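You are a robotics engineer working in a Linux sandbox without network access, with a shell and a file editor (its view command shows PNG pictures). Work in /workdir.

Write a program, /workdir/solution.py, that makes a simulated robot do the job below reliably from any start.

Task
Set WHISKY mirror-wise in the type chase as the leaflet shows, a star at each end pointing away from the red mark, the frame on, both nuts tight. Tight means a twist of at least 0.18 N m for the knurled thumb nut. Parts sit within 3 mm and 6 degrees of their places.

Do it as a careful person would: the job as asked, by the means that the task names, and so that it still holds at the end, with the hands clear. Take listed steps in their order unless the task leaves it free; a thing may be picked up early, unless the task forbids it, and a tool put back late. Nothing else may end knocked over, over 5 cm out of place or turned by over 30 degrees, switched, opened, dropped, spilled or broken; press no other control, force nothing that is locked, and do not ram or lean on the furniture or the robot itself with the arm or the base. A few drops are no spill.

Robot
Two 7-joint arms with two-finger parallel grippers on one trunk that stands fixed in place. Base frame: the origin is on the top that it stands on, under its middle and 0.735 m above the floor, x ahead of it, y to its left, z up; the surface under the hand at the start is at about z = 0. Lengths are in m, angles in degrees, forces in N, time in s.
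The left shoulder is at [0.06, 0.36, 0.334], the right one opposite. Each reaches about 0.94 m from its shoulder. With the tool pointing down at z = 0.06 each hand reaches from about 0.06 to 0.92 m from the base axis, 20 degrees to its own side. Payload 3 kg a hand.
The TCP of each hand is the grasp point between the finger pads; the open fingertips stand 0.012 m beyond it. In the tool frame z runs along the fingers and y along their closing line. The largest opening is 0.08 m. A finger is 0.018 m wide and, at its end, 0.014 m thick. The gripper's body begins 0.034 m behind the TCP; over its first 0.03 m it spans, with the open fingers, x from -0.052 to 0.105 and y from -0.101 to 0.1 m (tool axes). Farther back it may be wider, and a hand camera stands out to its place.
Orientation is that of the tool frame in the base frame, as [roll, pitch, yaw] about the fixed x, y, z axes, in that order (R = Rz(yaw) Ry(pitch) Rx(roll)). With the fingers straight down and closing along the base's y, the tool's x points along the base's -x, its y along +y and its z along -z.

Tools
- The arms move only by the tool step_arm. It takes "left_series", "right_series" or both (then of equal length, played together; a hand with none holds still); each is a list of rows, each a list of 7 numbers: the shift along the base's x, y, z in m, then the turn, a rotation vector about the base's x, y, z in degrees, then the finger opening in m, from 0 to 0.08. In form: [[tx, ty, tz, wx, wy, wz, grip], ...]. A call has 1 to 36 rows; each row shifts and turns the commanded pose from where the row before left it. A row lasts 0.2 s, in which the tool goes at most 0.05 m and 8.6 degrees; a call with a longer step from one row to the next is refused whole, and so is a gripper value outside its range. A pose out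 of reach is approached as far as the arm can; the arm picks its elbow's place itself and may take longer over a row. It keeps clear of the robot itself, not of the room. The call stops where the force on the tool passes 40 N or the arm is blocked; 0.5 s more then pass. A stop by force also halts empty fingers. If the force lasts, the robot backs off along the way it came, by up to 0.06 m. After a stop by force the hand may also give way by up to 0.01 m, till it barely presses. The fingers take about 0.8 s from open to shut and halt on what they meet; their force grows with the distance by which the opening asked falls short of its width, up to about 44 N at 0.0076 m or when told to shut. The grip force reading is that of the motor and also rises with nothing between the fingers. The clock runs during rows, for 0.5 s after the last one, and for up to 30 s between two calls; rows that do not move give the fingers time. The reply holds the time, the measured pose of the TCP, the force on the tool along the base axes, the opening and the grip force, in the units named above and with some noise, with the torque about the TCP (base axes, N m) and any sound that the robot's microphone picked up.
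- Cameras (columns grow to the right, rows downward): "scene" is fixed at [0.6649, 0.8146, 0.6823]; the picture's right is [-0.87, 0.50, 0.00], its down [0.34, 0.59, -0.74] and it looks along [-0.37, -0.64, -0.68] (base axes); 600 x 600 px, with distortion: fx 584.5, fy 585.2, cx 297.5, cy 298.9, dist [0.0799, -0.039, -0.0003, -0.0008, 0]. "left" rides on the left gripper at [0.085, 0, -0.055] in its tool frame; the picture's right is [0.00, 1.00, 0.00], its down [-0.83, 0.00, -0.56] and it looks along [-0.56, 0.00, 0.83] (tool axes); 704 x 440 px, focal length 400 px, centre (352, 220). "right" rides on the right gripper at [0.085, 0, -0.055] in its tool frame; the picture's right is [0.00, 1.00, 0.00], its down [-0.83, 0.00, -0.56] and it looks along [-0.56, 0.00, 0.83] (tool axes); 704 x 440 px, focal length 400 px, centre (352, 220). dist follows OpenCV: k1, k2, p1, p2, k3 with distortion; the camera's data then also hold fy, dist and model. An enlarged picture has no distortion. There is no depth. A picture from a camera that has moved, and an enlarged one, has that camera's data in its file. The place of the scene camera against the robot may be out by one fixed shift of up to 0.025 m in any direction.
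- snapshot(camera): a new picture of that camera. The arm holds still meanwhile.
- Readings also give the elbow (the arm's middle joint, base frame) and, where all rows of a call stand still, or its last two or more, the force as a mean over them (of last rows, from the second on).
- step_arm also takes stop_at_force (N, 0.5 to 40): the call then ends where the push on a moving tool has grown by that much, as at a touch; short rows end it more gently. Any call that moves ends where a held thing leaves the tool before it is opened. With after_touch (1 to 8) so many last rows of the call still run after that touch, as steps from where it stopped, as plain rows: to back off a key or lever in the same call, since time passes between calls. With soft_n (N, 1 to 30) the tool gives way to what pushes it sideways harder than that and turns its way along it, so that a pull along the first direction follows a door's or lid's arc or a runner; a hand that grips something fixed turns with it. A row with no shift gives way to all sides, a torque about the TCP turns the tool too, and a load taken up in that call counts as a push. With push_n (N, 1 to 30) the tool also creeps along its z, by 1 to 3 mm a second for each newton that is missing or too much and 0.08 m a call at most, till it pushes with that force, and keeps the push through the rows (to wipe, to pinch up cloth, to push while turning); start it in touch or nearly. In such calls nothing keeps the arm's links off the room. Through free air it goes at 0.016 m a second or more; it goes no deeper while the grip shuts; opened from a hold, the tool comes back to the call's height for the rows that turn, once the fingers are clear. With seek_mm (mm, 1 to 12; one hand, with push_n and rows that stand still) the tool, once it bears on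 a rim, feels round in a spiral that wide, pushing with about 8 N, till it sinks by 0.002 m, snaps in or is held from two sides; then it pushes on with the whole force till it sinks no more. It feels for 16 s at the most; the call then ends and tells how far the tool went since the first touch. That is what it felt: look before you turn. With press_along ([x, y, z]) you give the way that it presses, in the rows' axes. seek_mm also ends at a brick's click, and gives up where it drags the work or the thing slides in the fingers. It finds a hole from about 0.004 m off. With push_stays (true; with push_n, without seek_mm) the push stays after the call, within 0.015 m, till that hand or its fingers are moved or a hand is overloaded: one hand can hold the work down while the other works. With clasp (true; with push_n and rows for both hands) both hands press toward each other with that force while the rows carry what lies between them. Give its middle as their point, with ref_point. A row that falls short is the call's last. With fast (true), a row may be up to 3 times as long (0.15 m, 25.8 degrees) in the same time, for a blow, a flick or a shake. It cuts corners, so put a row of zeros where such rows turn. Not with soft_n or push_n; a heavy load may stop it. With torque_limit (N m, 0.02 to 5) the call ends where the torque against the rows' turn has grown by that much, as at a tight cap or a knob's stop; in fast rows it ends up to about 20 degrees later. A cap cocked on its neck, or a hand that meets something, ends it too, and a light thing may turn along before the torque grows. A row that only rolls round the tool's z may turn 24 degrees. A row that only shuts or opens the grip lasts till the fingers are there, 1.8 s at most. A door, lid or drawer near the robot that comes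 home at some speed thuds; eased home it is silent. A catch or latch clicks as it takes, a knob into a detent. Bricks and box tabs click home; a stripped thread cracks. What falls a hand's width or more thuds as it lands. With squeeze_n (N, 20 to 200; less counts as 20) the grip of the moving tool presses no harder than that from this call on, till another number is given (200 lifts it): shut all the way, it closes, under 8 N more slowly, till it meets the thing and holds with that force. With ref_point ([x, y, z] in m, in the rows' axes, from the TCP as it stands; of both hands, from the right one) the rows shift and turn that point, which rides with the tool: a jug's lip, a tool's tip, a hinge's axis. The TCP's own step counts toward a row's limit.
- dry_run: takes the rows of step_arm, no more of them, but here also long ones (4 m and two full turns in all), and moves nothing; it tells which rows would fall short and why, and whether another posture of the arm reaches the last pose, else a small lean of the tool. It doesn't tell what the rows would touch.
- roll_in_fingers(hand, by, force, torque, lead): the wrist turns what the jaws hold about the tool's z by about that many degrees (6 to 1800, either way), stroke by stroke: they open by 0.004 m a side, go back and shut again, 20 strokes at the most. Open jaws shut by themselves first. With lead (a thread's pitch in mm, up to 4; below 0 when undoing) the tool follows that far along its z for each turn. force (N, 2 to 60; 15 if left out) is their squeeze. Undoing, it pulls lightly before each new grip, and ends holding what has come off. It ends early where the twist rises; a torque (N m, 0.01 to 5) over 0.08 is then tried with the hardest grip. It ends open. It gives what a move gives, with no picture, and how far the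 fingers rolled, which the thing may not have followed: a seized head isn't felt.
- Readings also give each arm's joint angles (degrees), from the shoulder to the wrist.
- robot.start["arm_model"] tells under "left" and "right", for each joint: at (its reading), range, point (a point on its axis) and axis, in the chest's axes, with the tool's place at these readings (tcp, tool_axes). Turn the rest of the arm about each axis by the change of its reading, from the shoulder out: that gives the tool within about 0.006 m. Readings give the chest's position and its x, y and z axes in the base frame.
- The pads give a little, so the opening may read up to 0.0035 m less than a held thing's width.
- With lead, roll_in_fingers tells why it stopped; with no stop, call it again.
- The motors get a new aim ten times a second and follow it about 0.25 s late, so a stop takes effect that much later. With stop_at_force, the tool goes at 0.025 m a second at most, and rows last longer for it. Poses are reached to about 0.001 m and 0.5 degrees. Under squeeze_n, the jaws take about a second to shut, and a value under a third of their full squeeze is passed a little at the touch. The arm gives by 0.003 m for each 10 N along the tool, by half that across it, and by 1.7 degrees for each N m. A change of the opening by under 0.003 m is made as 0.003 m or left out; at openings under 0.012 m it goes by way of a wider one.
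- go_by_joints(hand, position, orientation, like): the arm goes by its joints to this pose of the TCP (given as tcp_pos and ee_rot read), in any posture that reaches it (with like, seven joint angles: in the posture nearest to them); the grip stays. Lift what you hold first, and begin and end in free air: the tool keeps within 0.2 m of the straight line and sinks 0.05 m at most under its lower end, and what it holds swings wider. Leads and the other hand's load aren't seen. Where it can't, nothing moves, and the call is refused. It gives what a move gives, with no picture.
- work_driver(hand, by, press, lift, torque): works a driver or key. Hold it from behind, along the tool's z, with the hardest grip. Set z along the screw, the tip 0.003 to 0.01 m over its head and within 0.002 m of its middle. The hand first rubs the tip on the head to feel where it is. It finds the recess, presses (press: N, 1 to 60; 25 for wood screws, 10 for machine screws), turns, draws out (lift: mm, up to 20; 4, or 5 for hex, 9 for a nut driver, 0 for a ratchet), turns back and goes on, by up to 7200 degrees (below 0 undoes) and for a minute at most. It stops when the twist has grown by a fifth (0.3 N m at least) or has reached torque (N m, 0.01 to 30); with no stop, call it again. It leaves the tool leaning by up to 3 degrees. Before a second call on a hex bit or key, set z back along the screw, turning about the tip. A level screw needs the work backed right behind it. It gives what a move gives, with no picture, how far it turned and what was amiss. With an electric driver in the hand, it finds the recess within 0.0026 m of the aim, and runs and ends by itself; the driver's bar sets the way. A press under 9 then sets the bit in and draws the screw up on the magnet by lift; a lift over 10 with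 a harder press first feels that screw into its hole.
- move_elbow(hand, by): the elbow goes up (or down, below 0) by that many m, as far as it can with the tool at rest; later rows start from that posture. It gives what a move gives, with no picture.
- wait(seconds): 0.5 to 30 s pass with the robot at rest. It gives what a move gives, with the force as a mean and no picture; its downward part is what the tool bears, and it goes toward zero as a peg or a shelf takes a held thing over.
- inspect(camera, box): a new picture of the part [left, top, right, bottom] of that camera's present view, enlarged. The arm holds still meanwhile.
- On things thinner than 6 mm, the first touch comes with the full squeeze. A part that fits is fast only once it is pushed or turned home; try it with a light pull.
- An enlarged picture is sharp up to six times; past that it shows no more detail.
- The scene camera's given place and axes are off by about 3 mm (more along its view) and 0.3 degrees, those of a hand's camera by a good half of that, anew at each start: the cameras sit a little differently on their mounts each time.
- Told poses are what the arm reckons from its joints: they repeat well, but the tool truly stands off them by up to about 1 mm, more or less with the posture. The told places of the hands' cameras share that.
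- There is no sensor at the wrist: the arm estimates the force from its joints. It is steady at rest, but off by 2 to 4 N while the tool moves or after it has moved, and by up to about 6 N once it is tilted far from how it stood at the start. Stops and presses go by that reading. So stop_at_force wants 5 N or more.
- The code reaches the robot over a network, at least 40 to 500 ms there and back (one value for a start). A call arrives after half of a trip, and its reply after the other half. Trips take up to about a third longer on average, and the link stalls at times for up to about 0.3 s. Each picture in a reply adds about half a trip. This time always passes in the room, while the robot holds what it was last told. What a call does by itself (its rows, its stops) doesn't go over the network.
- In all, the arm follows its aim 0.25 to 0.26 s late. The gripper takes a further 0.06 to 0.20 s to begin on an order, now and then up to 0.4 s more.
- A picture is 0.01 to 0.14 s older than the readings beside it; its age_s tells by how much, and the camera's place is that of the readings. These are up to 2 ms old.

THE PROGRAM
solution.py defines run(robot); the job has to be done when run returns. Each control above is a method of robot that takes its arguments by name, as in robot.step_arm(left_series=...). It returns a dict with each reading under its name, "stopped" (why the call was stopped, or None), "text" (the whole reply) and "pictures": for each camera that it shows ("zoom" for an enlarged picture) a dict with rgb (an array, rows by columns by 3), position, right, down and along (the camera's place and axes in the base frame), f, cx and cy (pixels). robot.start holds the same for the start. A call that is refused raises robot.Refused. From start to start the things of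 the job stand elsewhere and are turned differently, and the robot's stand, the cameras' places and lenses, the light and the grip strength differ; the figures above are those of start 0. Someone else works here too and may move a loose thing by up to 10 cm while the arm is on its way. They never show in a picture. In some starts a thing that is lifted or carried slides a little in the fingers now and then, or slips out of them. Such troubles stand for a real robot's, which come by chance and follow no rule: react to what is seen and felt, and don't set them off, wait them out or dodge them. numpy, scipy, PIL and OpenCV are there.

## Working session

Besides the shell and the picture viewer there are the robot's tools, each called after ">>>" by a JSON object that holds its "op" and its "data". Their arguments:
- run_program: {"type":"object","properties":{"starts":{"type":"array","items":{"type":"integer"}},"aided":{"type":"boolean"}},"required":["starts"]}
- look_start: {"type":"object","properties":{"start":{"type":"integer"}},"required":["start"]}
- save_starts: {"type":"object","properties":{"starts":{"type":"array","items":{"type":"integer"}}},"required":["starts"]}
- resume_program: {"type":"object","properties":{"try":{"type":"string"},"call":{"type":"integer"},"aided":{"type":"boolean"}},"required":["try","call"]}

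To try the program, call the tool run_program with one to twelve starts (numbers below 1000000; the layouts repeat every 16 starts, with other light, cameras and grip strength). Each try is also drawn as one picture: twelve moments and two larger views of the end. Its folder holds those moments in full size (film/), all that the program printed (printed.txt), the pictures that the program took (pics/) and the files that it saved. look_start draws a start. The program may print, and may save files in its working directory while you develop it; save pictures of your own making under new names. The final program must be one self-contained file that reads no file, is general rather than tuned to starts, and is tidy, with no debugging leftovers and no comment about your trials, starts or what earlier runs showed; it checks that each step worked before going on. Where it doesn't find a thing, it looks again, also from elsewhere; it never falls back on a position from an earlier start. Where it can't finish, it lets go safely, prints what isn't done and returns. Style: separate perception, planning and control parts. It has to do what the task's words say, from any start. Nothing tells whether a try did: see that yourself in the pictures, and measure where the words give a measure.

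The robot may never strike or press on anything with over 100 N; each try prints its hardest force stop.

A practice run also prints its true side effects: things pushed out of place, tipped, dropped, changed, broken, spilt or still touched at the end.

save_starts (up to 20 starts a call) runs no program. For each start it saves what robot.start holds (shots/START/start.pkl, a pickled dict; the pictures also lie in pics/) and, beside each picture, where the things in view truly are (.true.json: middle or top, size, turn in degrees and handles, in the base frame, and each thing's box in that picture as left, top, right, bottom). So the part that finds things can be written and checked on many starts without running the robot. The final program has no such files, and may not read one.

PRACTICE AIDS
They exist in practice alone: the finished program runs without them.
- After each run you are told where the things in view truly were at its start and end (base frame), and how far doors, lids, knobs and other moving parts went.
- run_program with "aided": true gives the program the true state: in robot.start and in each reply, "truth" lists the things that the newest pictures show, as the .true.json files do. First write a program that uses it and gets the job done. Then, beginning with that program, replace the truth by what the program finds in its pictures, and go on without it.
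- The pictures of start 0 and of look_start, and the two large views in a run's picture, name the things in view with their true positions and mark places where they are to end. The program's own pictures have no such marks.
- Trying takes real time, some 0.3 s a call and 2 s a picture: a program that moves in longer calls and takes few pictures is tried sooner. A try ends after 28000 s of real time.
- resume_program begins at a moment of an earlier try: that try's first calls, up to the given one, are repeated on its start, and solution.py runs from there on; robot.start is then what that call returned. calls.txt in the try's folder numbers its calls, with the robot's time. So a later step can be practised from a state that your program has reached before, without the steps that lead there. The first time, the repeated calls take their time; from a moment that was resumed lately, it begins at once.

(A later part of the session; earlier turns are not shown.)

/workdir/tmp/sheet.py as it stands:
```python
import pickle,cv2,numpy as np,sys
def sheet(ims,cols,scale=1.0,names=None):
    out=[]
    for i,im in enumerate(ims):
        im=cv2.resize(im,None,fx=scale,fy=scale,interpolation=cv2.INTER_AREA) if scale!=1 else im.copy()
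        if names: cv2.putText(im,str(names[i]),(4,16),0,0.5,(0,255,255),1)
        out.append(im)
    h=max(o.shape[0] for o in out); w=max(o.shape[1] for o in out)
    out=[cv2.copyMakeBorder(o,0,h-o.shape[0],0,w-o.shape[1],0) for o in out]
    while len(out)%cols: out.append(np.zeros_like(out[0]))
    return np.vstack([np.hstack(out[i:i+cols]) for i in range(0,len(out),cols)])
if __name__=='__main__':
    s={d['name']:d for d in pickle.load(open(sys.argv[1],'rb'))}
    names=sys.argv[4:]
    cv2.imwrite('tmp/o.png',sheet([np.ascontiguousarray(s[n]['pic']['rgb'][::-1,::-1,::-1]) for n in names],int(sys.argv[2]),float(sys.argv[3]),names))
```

View /workdir/tmp/o.png

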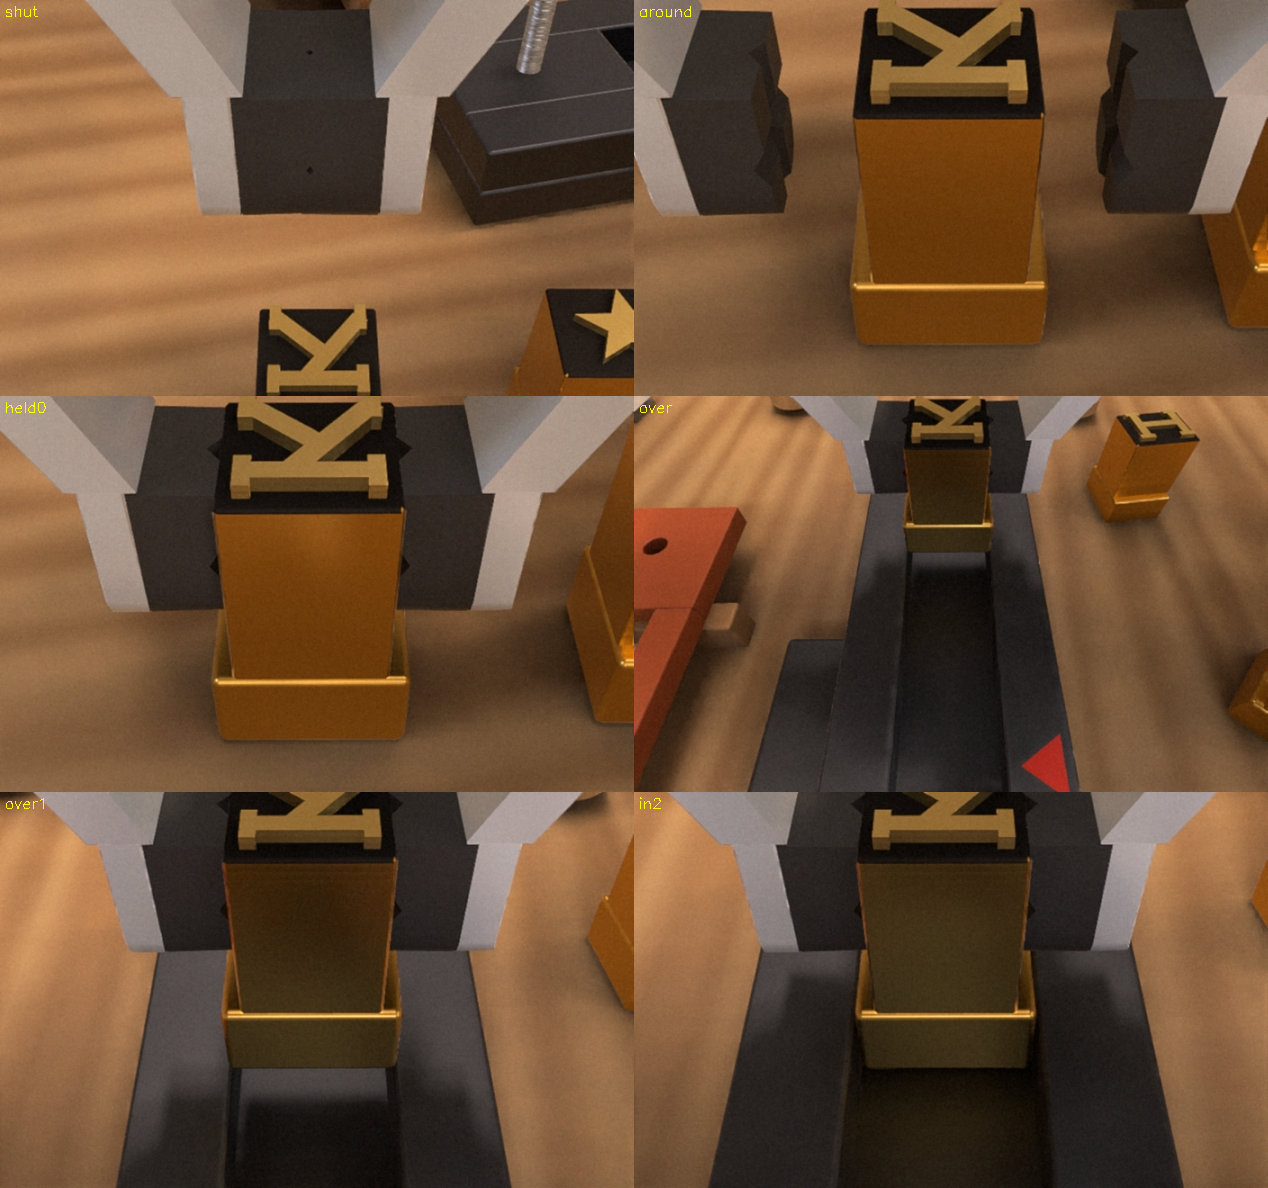

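```bash
cd /workdir
cat > solution.py <<'E'
import numpy as np, pickle
from scipy.spatial.transform import Rotation as Rot

def Rof(rpy): return Rot.from_euler('xyz', rpy, degrees=True).as_matrix()
def down(yaw, tilt=0):
    return Rot.from_euler('z',yaw,degrees=True).as_matrix() @ Rof([180,0,180]) @ Rot.from_euler('y',tilt,degrees=True).as_matrix()
def run(robot):
    st=dict(robot.start); G=[0.08]
    def log(tag,r):
        st.update(r)
        if tag: print(tag,st['clock'],np.round(np.array(st['left_tcp_pos'])*1e3,1),st['left_ee_rot'],st['left_force'],st['left_torque'][2],st['left_width'],st['left_gripper_force'],r['stopped'])
    def err(p,R,hand='left'):
        return np.r_[np.array(p)-st[hand+'_tcp_pos'],Rot.from_matrix(R@Rof(st[hand+'_ee_rot']).T).as_rotvec(degrees=True)]
    def rows(e,v=0.04):
        n=int(max(np.linalg.norm(e[:3])/v,np.linalg.norm(e[3:])/8))+1
        return [list(e/n)+[G[0]]]*n
    def move(hand,p,R,v=0.04,tag='move',**kw):
        log(tag,robot.step_arm(**{hand+'_series':rows(err(p,R,hand),v)},**kw))
    def step(d,n=1,**kw):
        log('step %s'%np.round(d,1),robot.step_arm(left_series=[list(np.array(d)*1e-3/n)+[0,0,0,G[0]]]*n,**kw))
    def wait(t=1.0): log('wait',robot.wait(seconds=t))
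    def settle(p,R,mode,n=6):
        out=[]
        for i in range(n):
            e=err(p,R); out.append('%.2f/%.2f/%.2f'%(np.linalg.norm(e[:2])*1e3,abs(e[2])*1e3,np.linalg.norm(e[3:])))
            z=[[0,0,0,0,0,0,G[0]]]
            if mode=='A': rr=rows(e*0.5)+z
            if mode=='B':
                d=np.array([.002,.002,.003,1,1,1]); rr=rows(d+e*0.8)+[list(-d/4)+[G[0]]]*4+z
            if mode=='C':
                d=np.array([0,0,.006,0,0,0]); rr=rows(d+e*0.7)+[list(-d/4)+[G[0]]]*4+z
            if mode=='D':
                rr=[list(e*0.5/4)+[G[0]]]*4+z
            log('',robot.step_arm(left_series=rr))
        print(mode,' '.join(out))
    T={t['name']:t for t in st['truth']}
    saved=[]
    def snap(name,box=None):
        r=robot.snapshot(camera='left') if box is None else robot.inspect(camera='left',box=box)
        saved.append(dict(name=name,pic=list(r['pictures'].values())[0],tcp=st['left_tcp_pos'],rot=st['left_ee_rot'],q=st['left_joint angles']))
    move('right',[0.35,-0.3,0.40],down(0))
    c=np.array([0.39982,0.23643,0]); a=np.radians(-135.36); ex=np.array([np.cos(a),np.sin(a),0]); ey=np.array([-np.sin(a),np.cos(a),0]); c=c-0.011*ey
    R=down(-135.36)
    for mode in 'ABCD':
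        for x in (0.07,0,-0.07):
            p=c+x*ex+[0,0,0.065]
            move('left',p+[0,0,0.03],R,tag=''); move('left',p,R,0.008,tag=''); settle(p,R,mode,9)
    f=np.array([0.49274,0.20533,0.027]); Rf=down(-134.59)
    G[0]=0.06
    move('left',f+[0,0,0.06],Rf); move('left',f,Rf,0.01); settle(f,Rf,'A',2)
    G[0]=0; step([0,0,0]); snap('f0'); step([0,0,45],5); wait(); snap('f1')
    p=c+[0,0,0.064]
    move('left',p+[0,0,0.008],R,0.02); move('left',p,R,0.004); settle(p,R,'A',4); snap('f2'); snap('f3',[232,40,472,190])
    step([0,0,-32],16,stop_at_force=8); wait(); snap('f4')
    G[0]=0.06; step([0,0,0]); step([0,0,50],3)
    nut=np.array([0.314,0.041,0.016]); G[0]=0.045
    move('left',nut+[0,0,0.06],R); move('left',nut,R,0.01); settle(nut,R,'A',2)
    G[0]=0; step([0,0,0]); snap('n0',[256,280,448,400]); step([0,0,60],4); wait()
    p=c+0.113*ex+[0,0,0.065]
    move('left',p+[0,0,0.01],R); move('left',p,R,0.004); settle(p,R,'A',3); snap('n1',[224,240,480,400])
    step([0,0,-12],12,stop_at_force=6); wait(); snap('n2',[224,240,480,400])
    for i in range(4):
        r=robot.roll_in_fingers(hand='left',by=1800,force=15,torque=0.25,lead=1.0); log('roll',r); print([l for l in r['text'].split('\n') if not l.startswith(('left_','right_','chest'))], {k:v for k,v in r.items() if not k.startswith(('left_','right_','chest','truth','text'))})
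        print([t for t in st['truth'] if 'nut' in t['name'] or 'frame' in t['name']])
        snap('n%d'%(3+i),[224,240,480,400])
    pickle.dump(saved,open('saved.pkl','wb'))
E
```

```text
(no output)
```

>>> {"op": "run_program", "data": {"starts": [0], "aided": true}}

```text
start 0: the program ran to its end; ended at 529 s after 180 calls; force stops 0; side effects: none; picture: runs/006_start0/film.png
truly, at the start (base frame, m): steel type chase middle [0.4, 0.236, 0.022], turned -135.0 degrees; brass star type middle [0.216, 0.296, 0.019], turned -71.0 degrees; brass letter k type middle [0.464, 0.443, 0.019], turned 121.0 degrees; brass letter s type middle [0.276, 0.395, 0.019], turned -97.0 degrees; brass letter i type middle [0.388, 0.353, 0.019], turned -64.0 degrees; brass letter h type middle [0.256, 0.22, 0.019], turned 142.0 degrees; brass letter w type middle [0.305, 0.305, 0.019], turned 180.0 degrees; brass star type middle [0.423, 0.412, 0.019], turned -149.0 degrees; orange clamp frame middle [0.493, 0.205, 0.018], turned -135.0 degrees; knurled thumb nut middle [0.314, 0.041, 0.007], turned -155.0 degrees; knurled thumb nut middle [0.209, 0.161, 0.007], turned 80.0 degrees; strap stamp leaflet middle [0.595, 0.035, 0.133], turned -142.0 degrees; frame rest middle [0.493, 0.205, 0.007], turned -135.0 degrees
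truly, at the end (base frame, m): steel type chase middle [0.398, 0.237, 0.022], turned -136.0 degrees; brass star type middle [0.216, 0.296, 0.019], turned -71.0 degrees; brass letter y type middle [0.117, 0.186, 0.019], turned 133.0 degrees; brass letter k type middle [0.464, 0.443, 0.019], turned 121.0 degrees; brass letter s type middle [0.276, 0.395, 0.019], turned -97.0 degrees; brass letter i type middle [0.388, 0.353, 0.019], turned -64.0 degrees; brass letter h type middle [0.256, 0.22, 0.019], turned 142.0 degrees; brass letter w type middle [0.305, 0.305, 0.019], turned 180.0 degrees; brass star type middle [0.423, 0.412, 0.019], turned -149.0 degrees; orange clamp frame middle [0.391, 0.245, 0.026], turned -136.0 degrees; knurled thumb nut middle [0.309, 0.167, 0.036], turned 11.0 degrees; knurled thumb nut middle [0.209, 0.161, 0.007], turned 80.0 degrees; frame rest middle [0.493, 0.205, 0.007], turned -135.0 degrees; strap stamp leaflet middle [0.595, 0.035, 0.133], turned -142.0 degrees; small carton of burrs middle [0.417, -0.304, 0.033], turned -136.0 degrees; small carton of snaps middle [0.362, -0.36, 0.029], turned -138.0 degrees
.0', 'strokes: 6'] {'stopped': None, 'clock': 379.1, 'fingers rolled': 900.0, 'strokes': 6, 'pictures': {}}
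[{'name': 'orange clamp frame', 'centre': [0.391, 0.245, 0.026], 'size': [0.264, 0.044, 0.008], 'yaw': -136.0, 'tilt': 0, 'foot_top_z': [0.022, 0.03]}, {'name': 'knurled thumb nut', 'centre': [0.31, 0.166, 0.038], 'size': [0.027, 0.027, 0.013], 'yaw': 68.0, 'tilt': 0, 'foot_top_z': [0.031, 0.044]}, {'name': 'knurled thumb nut', 'centre': [0.209, 0.161, 0.007], 'size': [0.027, 0.027, 0.013], 'yaw': 80.0, 'tilt': 0, 'foot_top_z': [0.0, 0.013]}, {'name': 'frame rest', 'centre': [0.493, 0.205, 0.007], 'size': [0.19, 0.06, 0.014], 'yaw': -135.0, 'tilt': 0, 'foot_top_z': [0.0, 0.014]}]
roll 453.2 [309.8 166.6  51. ] [-179.9, 0.0, 149.1] [-1.2, -0.6, 1.0] 0.04 0.0402 0.1 the twist at the wrist rose to the torque asked for
['clock: 453.2', 'fingers rolled: 653.0', 'strokes: 8', 'stopped: the twist at the wrist rose to the torque asked for'] {'stopped': 'the twist at the wrist rose to the torque asked for', 'clock': 453.2, 'fingers rolled': 653.0, 'strokes': 8, 'pictures': {}}
[{'name': 'orange clamp frame', 'centre': [0.391, 0.245, 0.026], 'size': [0.264, 0.044, 0.008], 'yaw': -136.0, 'tilt': 0, 'foot_top_z': [0.022, 0.03]}, {'name': 'knurled thumb nut', 'centre': [0.309, 0.167, 0.036], 'size': [0.027, 0.027, 0.013], 'yaw': 14.0, 'tilt': 0, 'foot_top_z': [0.03, 0.043]}, {'name': 'knurled thumb nut', 'centre': [0.209, 0.161, 0.007], 'size': [0.027, 0.027, 0.013], 'yaw': 80.0, 'tilt': 0, 'foot_top_z': [0.0, 0.013]}, {'name': 'frame rest', 'centre': [0.493, 0.205, 0.007], 'size': [0.19, 0.06, 0.014], 'yaw': -135.0, 'tilt': 0, 'foot_top_z': [0.0, 0.014]}]
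roll 529.1 [308.3 167.5  51.2] [180.0, 0.1, 146.1] [-0.4, -0.9, -0.5] 0.0 0.0396 0.0 None
['clock: 529.1', 'fingers rolled: 779.0', 'strokes: 8'] {'stopped': None, 'clock': 529.1, 'fingers rolled': 779.0, 'strokes': 8, 'pictures': {}}
[{'name': 'orange clamp frame', 'centre': [0.391, 0.245, 0.026], 'size': [0.264, 0.044, 0.008], 'yaw': -136.0, 'tilt': 0, 'foot_top_z': [0.022, 0.03]}, {'name': 'knurled thumb nut', 'centre': [0.309, 0.167, 0.036], 'size': [0.027, 0.027, 0.013], 'yaw': 11.0, 'tilt': 0, 'foot_top_z': [0.03, 0.043]}, {'name': 'knurled thumb nut', 'centre': [0.209, 0.161, 0.007], 'size': [0.027, 0.027, 0.013], 'yaw': 80.0, 'tilt': 0, 'foot_top_z': [0.0, 0.013]}, {'name': 'frame rest', 'centre': [0.493, 0.205, 0.007], 'size': [0.19, 0.06, 0.014], 'yaw': -135.0, 'tilt': 0, 'foot_top_z': [0.0, 0.014]}]
```

```bash
cd /workdir; head -38 runs/006_start0/printed.txt | cut -c1-420; python3 tmp/sheet.py runs/006_start0/saved.pkl 3 0.7 f0 f2 f3 f4 n0 n1 n2 n3 n6
```

```text
move 2.7 [387.7 514.  289.4] [-180.0, 0.0, -180.0] [-0.2, -1.1, -0.1] 0.03 0.0801 0.0 None
A 0.72/0.70/0.36 0.53/0.70/0.37 0.03/0.20/0.50 0.03/0.20/0.24 0.03/0.20/0.20 0.03/0.20/0.20 0.17/0.20/0.58 0.11/0.30/0.36 0.09/0.20/0.20
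A 0.40/0.30/0.19 0.33/0.40/0.19 0.33/0.50/0.19 0.33/0.40/0.19 0.26/0.60/0.46 0.28/0.50/0.26 0.47/0.80/0.19 0.77/0.00/0.45 0.68/0.00/0.45
A 0.26/0.30/0.20 0.24/0.20/0.20 0.24/0.30/0.20 0.24/0.20/0.20 0.24/0.20/0.20 0.50/0.60/0.54 0.63/0.30/0.30 0.45/0.20/0.30 0.40/0.20/0.29
B 0.58/0.60/0.68 0.49/0.50/0.33 0.76/0.30/0.37 0.85/0.30/0.37 0.30/0.30/0.15 0.09/0.20/0.46 0.46/0.60/0.32 0.28/0.50/0.23 0.11/0.30/0.12
B 0.46/0.10/0.24 0.19/0.10/0.21 0.28/0.10/0.23 0.75/0.30/0.38 0.33/0.00/0.34 0.40/0.50/0.35 0.20/0.80/0.24 0.39/0.20/0.27 0.76/0.30/0.45
B 0.41/0.20/0.11 0.65/0.20/0.37 0.40/0.60/0.45 0.43/0.10/0.52 0.19/0.30/0.34 0.55/0.30/0.39 0.55/0.10/0.35 0.36/0.90/0.26 0.66/0.20/0.30
C 1.15/0.10/0.45 0.42/0.00/0.32 0.48/0.40/0.32 0.31/0.20/0.20 0.69/0.10/0.20 0.53/0.00/0.20 0.12/0.40/0.23 0.03/0.30/0.23 0.21/0.50/0.50
C 0.93/0.20/0.36 0.94/0.40/0.20 0.19/0.30/0.20 0.16/0.00/0.20 0.59/0.30/0.38 0.27/0.50/0.38 0.55/0.30/0.40 0.40/0.00/0.23 0.34/0.00/0.23
C 0.17/0.20/0.23 0.24/0.20/0.23 0.34/0.00/0.41 0.24/0.30/0.27 0.24/0.10/0.27 0.26/0.30/0.53 0.41/0.30/0.33 0.67/0.10/0.33 0.37/0.60/0.26
D 0.44/0.50/0.16 0.14/0.20/0.16 0.14/0.30/0.16 0.14/0.30/0.16 0.14/0.30/0.34 0.14/0.30/0.34 0.14/0.30/0.16 0.14/0.30/0.16 0.14/0.30/0.16
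D 0.60/0.10/0.21 0.18/0.10/0.16 0.12/0.10/0.16 0.12/0.10/0.16 0.18/0.00/0.44 0.18/0.00/0.16 0.18/0.00/0.16 0.18/0.00/0.16 0.18/0.00/0.34
D 0.48/0.20/0.19 0.34/0.00/0.16 0.34/0.10/0.16 0.34/0.10/0.16 0.34/0.10/0.16 0.34/0.10/0.16 0.97/0.00/0.56 0.19/0.00/0.34 0.38/0.20/0.16
move 204.1 [492.3 204.6  87.4] [180.0, -0.2, 45.5] [-0.5, -0.7, 0.3] 0.02 0.06 0.1 None
move 206.1 [493.3 206.   26.8] [179.8, -0.1, 45.4] [-0.8, -0.4, 0.9] 0.1 0.06 0.0 None
A 0.87/0.20/0.22 0.76/0.10/0.22
step [0 0 0] 209.7 [492.6 205.4  26.8] [180.0, 0.3, 45.0] [0.2, 0.9, 1.1] 0.01 0.0435 44.1 None
step [ 0  0 45] 211.4 [492.4 205.2  71.9] [180.0, 0.3, 45.0] [-0.2, -0.3, -1.4] -0.13 0.0435 43.6 None
wait 213.0 [492.5 205.2  71.8] [180.0, 0.3, 45.0] [-0.2, -0.4, -1.4] -0.13 0.0435 44.0 None
move 214.9 [393.2 244.4  71.5] [180.0, -0.3, 45.0] [-0.4, 0.0, -0.3] -0.1 0.0435 43.8 None
move 215.9 [391.4 244.3  64.4] [179.9, 0.2, 44.5] [-0.2, 1.0, -1.4] -0.01 0.0435 43.5 None
A 0.69/0.40/0.26 0.69/0.60/0.26 0.33/0.10/0.26 0.47/0.40/0.33
step [  0   0 -32] 223.9 [392.  244.1  34.8] [179.9, -0.1, 44.6] [0.0, 0.9, 4.6] 0.09 0.0435 43.7 None
wait 225.5 [392.2 244.1  34.8] [-179.9, -0.2, 44.6] [-3.5, 1.8, 6.9] -0.02 0.0435 44.2 None
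step [0 0 0] 227.4 [392.2 244.1  34.8] [180.0, -0.2, 44.6] [-0.6, 0.7, 0.4] 0.03 0.0597 0.1 None
step [ 0  0 50] 228.7 [391.5 244.1  82.1] [180.0, -0.3, 44.6] [0.5, 0.4, -0.1] 0.0 0.0597 0.1 None
move 231.2 [314.5  41.2  75.9] [-179.7, 0.2, 44.9] [-2.3, 0.6, 1.1] 0.0 0.0447 0.1 None
move 233.8 [313.9  40.9  16. ] [179.9, 0.1, 44.4] [-0.2, 0.0, -0.1] 0.03 0.0447 0.0 None
A 0.14/0.00/0.28 0.14/0.00/0.28
step [0 0 0] 236.9 [313.9  40.9  15.9] [179.9, 0.1, 44.9] [0.0, -1.1, 0.1] 0.02 0.0255 44.5 None
step [ 0  0 60] 238.4 [313.5  41.8  76.4] [-180.0, 0.1, 45.0] [0.2, -0.9, -0.8] 0.11 0.0255 43.9 None
wait 240.0 [313.7  41.6  76.1] [-180.0, 0.1, 44.9] [0.2, -0.9, -0.7] 0.1 0.0255 43.7 None
move 241.6 [311.8 164.   74.9] [179.9, 0.0, 44.5] [0.3, -1.9, -0.4] -0.08 0.0255 43.6 None
move 242.8 [311.8 165.2  65.4] [179.9, 0.0, 44.4] [0.3, 0.6, 1.5] 0.01 0.0255 44.2 None
A 0.36/0.40/0.26 0.46/0.00/0.28 0.36/0.00/0.28
step [  0   0 -12] 249.3 [311.7 164.8  52.5] [-179.6, 0.2, 44.4] [-1.1, 1.8, -1.9] -0.05 0.0255 43.9 stopped in row 12 (left hand): the force on the tool changed by as much as was asked; the commanded pose now lies on the row's line, as far along as the tool got
wait 250.9 [311.7 164.8  52.5] [-179.6, 0.2, 44.4] [-1.7, 2.3, -1.6] -0.04 0.0255 44.4 None
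roll 316.2 [311.3 165.3  51. ] [-179.5, 0.4, -96.3] [-0.5, -0.5, 0.4] 0.03 0.0408 0.0 None
```

View /workdir/tmp/o.png

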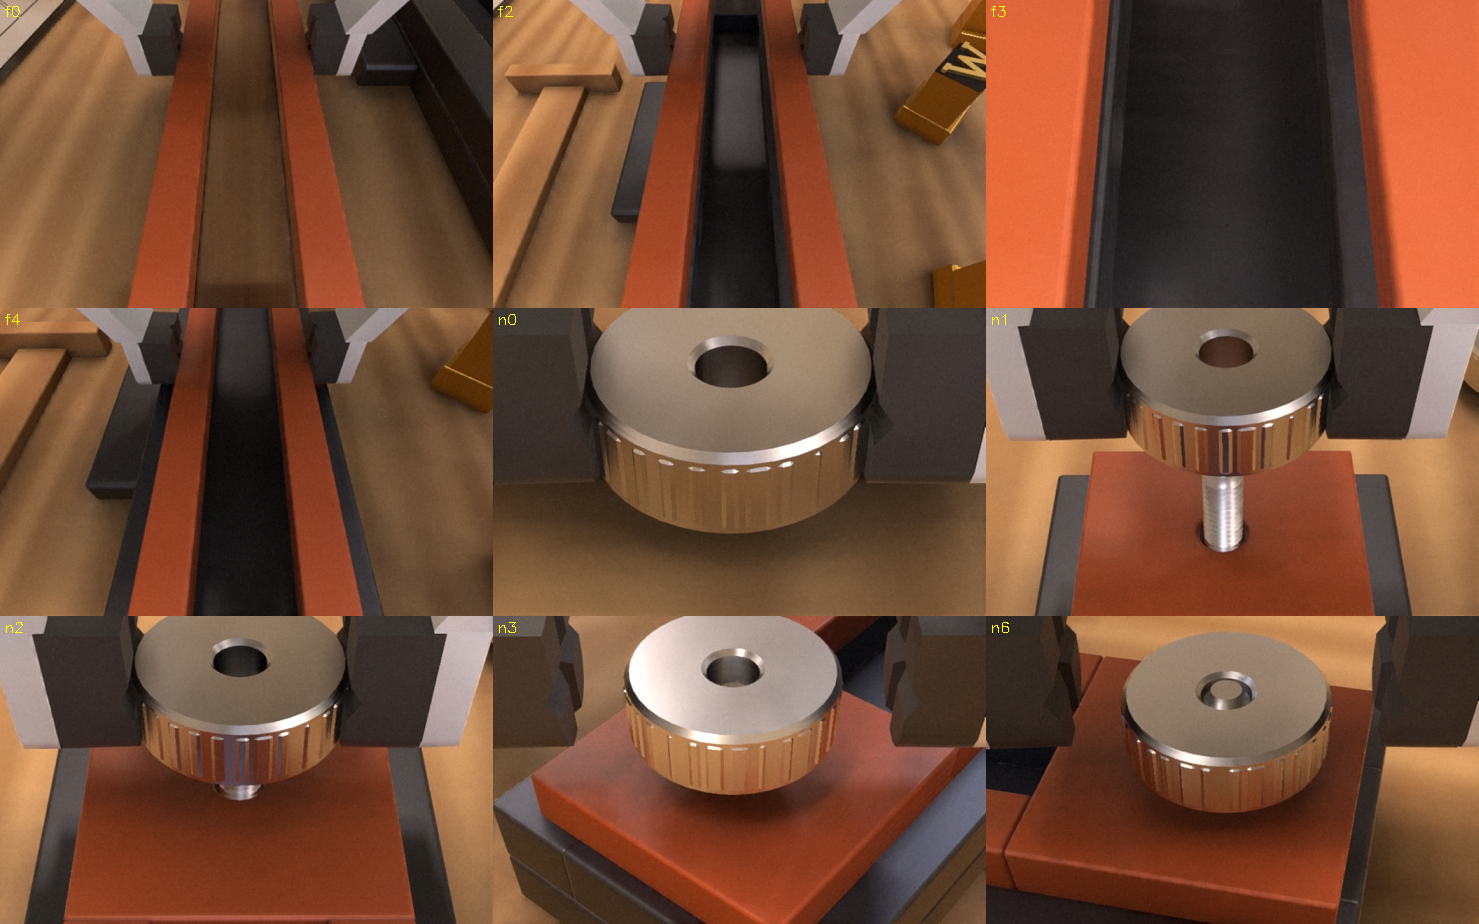

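```bash
cd /workdir
tail -16 runs/006_start0/calls.txt; cat > solution.py <<'E'
import numpy as np, pickle
from scipy.spatial.transform import Rotation as Rot
def run(robot):
    st=dict(robot.start); G=[0.04]
    def nut(): 
        t=min([t for t in st['truth'] if 'nut' in t['name']],key=lambda t:-t['centre'][2]); return t
    def log(tag,r):
        st.update(r)
        print(tag,st['clock'],np.round(np.array(st['left_tcp_pos'])*1e3,1),st['left_ee_rot'][2],'F',st['left_force'],'T',st['left_torque'][2],st['left_width'],'nut',nut()['yaw'],nut()['centre'],(r['stopped'] or '')[:70],r.get('sound',''))
    def go(tag,rows,**kw): log(tag,robot.step_arm(left_series=[list(r)+[G[0]] for r in rows],**kw))
    log('start',st); print(st['left_joint angles'])
    p=np.array(nut()['centre']); d=np.array([p[0],p[1],0.045])-st['left_tcp_pos']
    go('down',[list(d/3)+[0,0,0]]*3)
    for k in range(8):
        print(st['left_joint angles'][6], st.get("left joints allow a turn about the tool's z of"))
        back=st['left_joint angles'][6]+150
        n=int(abs(back)/22)+1
        G[0]=0.036; go('open',[[0]*6]); go('back',[[0,0,0,0,0,back/n]]*n)
        G[0]=0.0; go('shut',[[0]*6])
        log('w',robot.wait(seconds=0.5))
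        r=robot.step_arm(left_series=[[0,0,-12/360*1e-3,0,0,-12,0]]*20,torque_limit=0.12); log('turn',r)
        if r['stopped']: break
    log('w',robot.wait(seconds=0.5))
    for i in range(26):
        go('fine',[[0,0,0,0,0,-1]]*2+[[0]*6]*2)
    print([t for t in st['truth'] if 'chase' in t['name']])
E
```

```text
165 242.8 s step_arm
166 243.8 s step_arm
167 244.8 s step_arm
168 245.8 s step_arm
169 245.9 s inspect
170 249.3 s step_arm
171 250.9 s wait
172 251.0 s inspect
173 316.2 s roll_in_fingers
174 316.2 s inspect
175 379.1 s roll_in_fingers
176 379.2 s inspect
177 453.2 s roll_in_fingers
178 453.3 s inspect
179 529.1 s roll_in_fingers
180 529.2 s inspect
```

>>> {"op": "resume_program", "data": {"try": "006_start0", "call": 176, "aided": true}}

```text
start 0: the program ran to its end; ended at 422 s after 33 calls; force stops 6, the hardest at 57 N; side effects: stamp frame is still touched; stamp nut0 is still touched; picture: runs/007_start0/film.png
truly, at the start (base frame, m): steel type chase middle [0.4, 0.236, 0.022], turned -135.0 degrees; brass star type middle [0.216, 0.296, 0.019], turned -71.0 degrees; brass letter k type middle [0.464, 0.443, 0.019], turned 121.0 degrees; brass letter s type middle [0.276, 0.395, 0.019], turned -97.0 degrees; brass letter i type middle [0.388, 0.353, 0.019], turned -64.0 degrees; brass letter h type middle [0.256, 0.22, 0.019], turned 142.0 degrees; brass letter w type middle [0.305, 0.305, 0.019], turned 180.0 degrees; brass star type middle [0.423, 0.412, 0.019], turned -149.0 degrees; orange clamp frame middle [0.493, 0.205, 0.018], turned -135.0 degrees; knurled thumb nut middle [0.314, 0.041, 0.007], turned -155.0 degrees; knurled thumb nut middle [0.209, 0.161, 0.007], turned 80.0 degrees; strap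 stamp leaflet middle [0.595, 0.035, 0.133], turned -142.0 degrees; frame rest middle [0.493, 0.205, 0.007], turned -135.0 degrees
truly, at the end (base frame, m): steel type chase middle [0.397, 0.237, 0.022], turned -136.0 degrees; brass star type middle [0.216, 0.296, 0.019], turned -71.0 degrees; brass letter y type middle [0.117, 0.186, 0.019], turned 133.0 degrees; brass letter k type middle [0.464, 0.443, 0.019], turned 121.0 degrees; brass letter s type middle [0.276, 0.395, 0.019], turned -97.0 degrees; brass letter i type middle [0.388, 0.353, 0.019], turned -64.0 degrees; brass letter h type middle [0.256, 0.22, 0.019], turned 142.0 degrees; brass letter w type middle [0.305, 0.305, 0.019], turned 180.0 degrees; brass star type middle [0.423, 0.412, 0.019], turned -149.0 degrees; orange clamp frame middle [0.39, 0.245, 0.026], turned -137.0 degrees; knurled thumb nut middle [0.308, 0.167, 0.038], turned 62.0 degrees; knurled thumb nut middle [0.209, 0.161, 0.007], turned 80.0 degrees; frame rest middle [0.493, 0.205, 0.007], turned -135.0 degrees; strap stamp leaflet middle [0.595, 0.035, 0.133], turned -142.0 degrees; small carton of burrs middle [0.417, -0.304, 0.033], turned -136.0 degrees; small carton of snaps middle [0.362, -0.36, 0.029], turned -138.0 degrees
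, 0.8] T -0.12 0.0255 nut 68.0 [0.309, 0.167, 0.038]  
fine 396.0 [309.  165.5  42.3] -126.2 F [-4.8, 1.7, -1.4] T -0.01 0.0255 nut 68.0 [0.31, 0.166, 0.038]  
fine 397.4 [309.1 165.4  42.4] -126.5 F [-5.3, 3.3, -1.7] T 0.09 0.0255 nut 68.0 [0.31, 0.166, 0.038]  
fine 398.8 [309.2 165.2  42.4] -127.1 F [-4.3, 6.2, 0.4] T 0.07 0.0255 nut 67.0 [0.31, 0.166, 0.038]  
fine 400.2 [309.2 165.1  42.4] -127.6 F [-2.7, 8.1, -0.5] T 0.08 0.0255 nut 67.0 [0.31, 0.166, 0.038]  
fine 401.6 [309.2 165.   42.5] -127.9 F [-3.6, 7.1, 0.1] T 0.22 0.0255 nut 67.0 [0.31, 0.166, 0.038]  
fine 403.0 [309.1 164.7  42.7] -128.7 F [-1.8, 10.8, 3.4] T 0.27 0.0255 nut 66.0 [0.31, 0.166, 0.038]  
fine 404.4 [309.6 164.   43. ] -129.6 F [-4.0, 10.0, 5.4] T 0.24 0.0255 nut 65.0 [0.31, 0.165, 0.038]  
fine 405.6 [310.  163.5  43.2] -129.9 F [1.1, 1.1, 2.2] T -0.11 0.0255 nut 65.0 [0.311, 0.164, 0.038] stopped in row 3 (left hand): the force on the tool passed its limit a 
fine 407.0 [309.9 163.5  43.2] -130.0 F [0.8, -2.7, 1.8] T 0.14 0.0255 nut 65.0 [0.311, 0.164, 0.038]  
fine 408.4 [309.9 163.5  43.2] -130.1 F [-1.6, -2.5, -0.3] T 0.18 0.0255 nut 65.0 [0.311, 0.164, 0.038]  
fine 409.8 [309.7 163.3  43.2] -131.0 F [-4.0, 0.7, 0.7] T 0.4 0.0255 nut 64.0 [0.311, 0.164, 0.038]  
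fine 411.1 [309.4 163.2  43.5] -132.6 F [-5.7, 1.6, 5.9] T 0.46 0.0255 nut 63.0 [0.311, 0.164, 0.038]  
fine 412.6 [309.4 163.2  43.6] -133.2 F [-4.8, 1.1, 6.4] T 0.41 0.0255 nut 63.0 [0.311, 0.164, 0.038]  
fine 413.9 [309.3 163.2  43.6] -133.0 F [-1.4, 2.5, 19.5] T 0.39 0.0255 nut 63.0 [0.311, 0.164, 0.038]  
fine 415.4 [309.3 163.3  43.6] -132.7 F [2.6, -1.7, 23.7] T 0.16 0.0255 nut 63.0 [0.311, 0.164, 0.038]  
fine 416.7 [309.2 163.6  43.7] -133.1 F [10.8, -7.6, 36.9] T -0.03 0.0255 nut 63.0 [0.311, 0.165, 0.038]  
fine 417.6 [307.5 165.1  44. ] -127.9 F [1.4, -2.5, 19.9] T 0.06 0.0255 nut 67.0 [0.309, 0.166, 0.038] stopped in row 2 (left hand): the force on the tool passed its limit a 
fine 418.8 [306.2 165.7  44. ] -132.6 F [2.8, -0.3, -2.7] T 0.1 0.0255 nut 63.0 [0.308, 0.167, 0.038] stopped in row 3 (left hand): the force on the tool passed its limit a 
fine 420.2 [306.2 165.7  43.9] -132.6 F [-1.1, 1.8, 7.7] T -0.14 0.0255 nut 62.0 [0.308, 0.167, 0.038]  
fine 421.6 [306.2 165.7  43.9] -132.6 F [0.3, 0.6, 6.8] T -0.07 0.0255 nut 63.0 [0.308, 0.167, 0.038]  
[{'name': 'steel type chase', 'centre': [0.397, 0.237, 0.022], 'size': [0.27, 0.082, 0.043], 'yaw': -136.0, 'tilt': 0, 'foot_top_z': [0.0, 0.043]}]
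```

```bash
cd /workdir; ls runs; head -32 runs/007*/printed.txt | cut -c1-220
```

```text
002_start1
003_start0
004_start0
005_start0
006_start0
007_start0
start 379.2 [310.4 166.3  50. ] -97.4 F [-1.0, -0.2, 1.7] T 0.02 0.0408 nut 68.0 [0.31, 0.166, 0.038]  
[-24.6, 15.4, 45.9, 163.4, -64.9, 11.9, -192.9]
down 380.4 [309.6 165.7  44.8] -97.4 F [-0.2, -0.2, 1.4] T -0.03 0.0408 nut 68.0 [0.31, 0.166, 0.038]  
-189.6 [20.0, -360.0]
open 381.4 [309.6 165.7  44.8] -97.4 F [-0.2, -0.1, 1.4] T -0.03 0.0357 nut 68.0 [0.31, 0.166, 0.038]  
back 382.7 [306.2 167.5  42.2] -120.9 F [-1.4, -0.1, 2.1] T -0.04 0.0357 nut 69.0 [0.31, 0.166, 0.038] stopped in row 2 (left hand): the force on the tool passed its limit a 
shut 383.7 [307.4 167.1  42.5] -120.9 F [5.0, -1.1, 1.1] T -0.07 0.0258 nut 68.0 [0.308, 0.168, 0.038]  
w 384.8 [307.4 167.1  42.5] -120.9 F [5.1, -1.1, 0.9] T -0.07 0.0258 nut 68.0 [0.308, 0.168, 0.038]  
turn 385.6 [305.9 168.4  42.3] -121.5 F [-5.8, 3.8, 7.9] T 0.09 0.0255 nut 71.0 [0.306, 0.169, 0.038] stopped in row 1 (left hand): the force on the tool passed its limit a 
w 386.7 [305.9 168.4  42.3] -121.5 F [-4.8, 2.6, 2.0] T 0.04 0.0255 nut 71.0 [0.306, 0.169, 0.038]  
fine 388.1 [306.4 167.9  42.4] -123.3 F [-4.1, 3.4, 0.2] T 0.05 0.0255 nut 70.0 [0.307, 0.169, 0.038]  
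fine 389.5 [306.5 168.   42.5] -124.3 F [-3.2, 4.0, 2.6] T 0.08 0.0255 nut 69.0 [0.307, 0.169, 0.038]  
fine 390.4 [307.1 167.4  42.3] -124.3 F [-1.3, -0.1, 1.9] T 0.01 0.0255 nut 69.0 [0.307, 0.168, 0.038] stopped in row 2 (left hand): the force on the tool passed its limit a 
fine 391.8 [307.1 167.4  42.3] -124.8 F [0.6, 0.6, 1.1] T 0.0 0.0255 nut 69.0 [0.307, 0.168, 0.038]  
fine 393.2 [307.5 167.   42.3] -125.3 F [-3.9, 4.4, 1.1] T -0.08 0.0255 nut 68.0 [0.308, 0.168, 0.038]  
fine 394.6 [308.2 166.3  42.2] -125.8 F [-4.9, 2.3, 0.8] T -0.12 0.0255 nut 68.0 [0.309, 0.167, 0.038]  
fine 396.0 [309.  165.5  42.3] -126.2 F [-4.8, 1.7, -1.4] T -0.01 0.0255 nut 68.0 [0.31, 0.166, 0.038]  
fine 397.4 [309.1 165.4  42.4] -126.5 F [-5.3, 3.3, -1.7] T 0.09 0.0255 nut 68.0 [0.31, 0.166, 0.038]  
fine 398.8 [309.2 165.2  42.4] -127.1 F [-4.3, 6.2, 0.4] T 0.07 0.0255 nut 67.0 [0.31, 0.166, 0.038]  
fine 400.2 [309.2 165.1  42.4] -127.6 F [-2.7, 8.1, -0.5] T 0.08 0.0255 nut 67.0 [0.31, 0.166, 0.038]  
fine 401.6 [309.2 165.   42.5] -127.9 F [-3.6, 7.1, 0.1] T 0.22 0.0255 nut 67.0 [0.31, 0.166, 0.038]  
fine 403.0 [309.1 164.7  42.7] -128.7 F [-1.8, 10.8, 3.4] T 0.27 0.0255 nut 66.0 [0.31, 0.166, 0.038]  
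fine 404.4 [309.6 164.   43. ] -129.6 F [-4.0, 10.0, 5.4] T 0.24 0.0255 nut 65.0 [0.31, 0.165, 0.038]  
fine 405.6 [310.  163.5  43.2] -129.9 F [1.1, 1.1, 2.2] T -0.11 0.0255 nut 65.0 [0.311, 0.164, 0.038] stopped in row 3 (left hand): the force on the tool passed its limit a 
fine 407.0 [309.9 163.5  43.2] -130.0 F [0.8, -2.7, 1.8] T 0.14 0.0255 nut 65.0 [0.311, 0.164, 0.038]  
fine 408.4 [309.9 163.5  43.2] -130.1 F [-1.6, -2.5, -0.3] T 0.18 0.0255 nut 65.0 [0.311, 0.164, 0.038]  
fine 409.8 [309.7 163.3  43.2] -131.0 F [-4.0, 0.7, 0.7] T 0.4 0.0255 nut 64.0 [0.311, 0.164, 0.038]  
fine 411.1 [309.4 163.2  43.5] -132.6 F [-5.7, 1.6, 5.9] T 0.46 0.0255 nut 63.0 [0.311, 0.164, 0.038]  
fine 412.6 [309.4 163.2  43.6] -133.2 F [-4.8, 1.1, 6.4] T 0.41 0.0255 nut 63.0 [0.311, 0.164, 0.038]  
fine 413.9 [309.3 163.2  43.6] -133.0 F [-1.4, 2.5, 19.5] T 0.39 0.0255 nut 63.0 [0.311, 0.164, 0.038]  
fine 415.4 [309.3 163.3  43.6] -132.7 F [2.6, -1.7, 23.7] T 0.16 0.0255 nut 63.0 [0.311, 0.164, 0.038]  
fine 416.7 [309.2 163.6  43.7] -133.1 F [10.8, -7.6, 36.9] T -0.03 0.0255 nut 63.0 [0.311, 0.165, 0.038]  
```

```bash
cd /workdir
cat > solution.py <<'E'
import numpy as np, pickle
from scipy.spatial.transform import Rotation as Rot

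def Rof(rpy): return Rot.from_euler('xyz', rpy, degrees=True).as_matrix()
def down(yaw, tilt=0):
    return Rot.from_euler('z',yaw,degrees=True).as_matrix() @ Rof([180,0,180]) @ Rot.from_euler('y',tilt,degrees=True).as_matrix()
def run(robot):
    st=dict(robot.start); saved=[]
    def move(hand,p,R,g=0.08):
        p0=np.array(st[hand+'_tcp_pos']); R0=Rof(st[hand+'_ee_rot'])
        w=Rot.from_matrix(R@R0.T).as_rotvec(degrees=True); d=np.array(p)-p0
        n=int(max(np.linalg.norm(d)/0.04,np.linalg.norm(w)/8))+1
        r=robot.step_arm(**{hand+'_series':[list(d/n)+list(w/n)+[g]]*n+[[0]*6+[g]]*3})
        st.update(r); print(hand,np.round(p,4), st[hand+'_tcp_pos'], st[hand+'_joint angles'], r['stopped'])
    def snap(hand,name,box=None,**kw):
        r=robot.snapshot(camera=hand) if box is None else robot.inspect(camera=hand,box=box)
        saved.append(dict(name=name,hand=hand,pic=list(r['pictures'].values())[0],tcp=st[hand+'_tcp_pos'],rot=st[hand+'_ee_rot'],width=st[hand+'_width'],truth=st['truth'],**kw))
    def look(hand,pt,dist,yaw,tilt):
        R=down(yaw,tilt); cam=np.array(pt)-dist*(R@np.array([-0.56,0,0.83]))
        move(hand,cam-R@np.array([0.085,0,-0.055]),R)
    things=list(st['truth'])
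    move('right',[0.42,-0.05,0.42],down(20)); move('right',[0.28,-0.22,0.55],down(30))
    for g in (0.08,0.05,0.025,0.0):
        move('left',[0.42,0.35,0.25],down(-45),g); snap('left','f%d'%(g*1000),[96,220,608,440])
    for i,y in enumerate((-0.17,0,0.17)):
        look('left',[0.38+y*0.7,0.27+y*0.7,0],0.45,-45,34); snap('left','s%d'%i)
        for j,b in enumerate([[0,0,352,220],[352,0,704,220],[0,220,352,440],[352,220,704,440]]): snap('left','s%d_%d'%(i,j),b)
    for hand in ('left','right'):
        for t in things:
            if 'brass' not in t['name']: continue
            p=np.array(t['centre']); p[2]=0.038; d=p[:2]-[0.06,0.36]
            if (np.linalg.norm(d)>0.33)!=(hand=='left'): continue
            if hand=='left': look(hand,p,0.2,np.degrees(np.arctan2(d[1],d[0]))-90,34)
            else: look(hand,p,0.2,70,34)
            snap(hand,'g_'+t['name'].split()[-2],[293,183,411,257],thing=t)
        if hand=='left':
            move('left',[0.45,0.45,0.35],down(0)); move('left',[0.33,0.66,0.45],down(40))
    pickle.dump(saved,open('saved.pkl','wb'))
E
```

```text
(no output)
```

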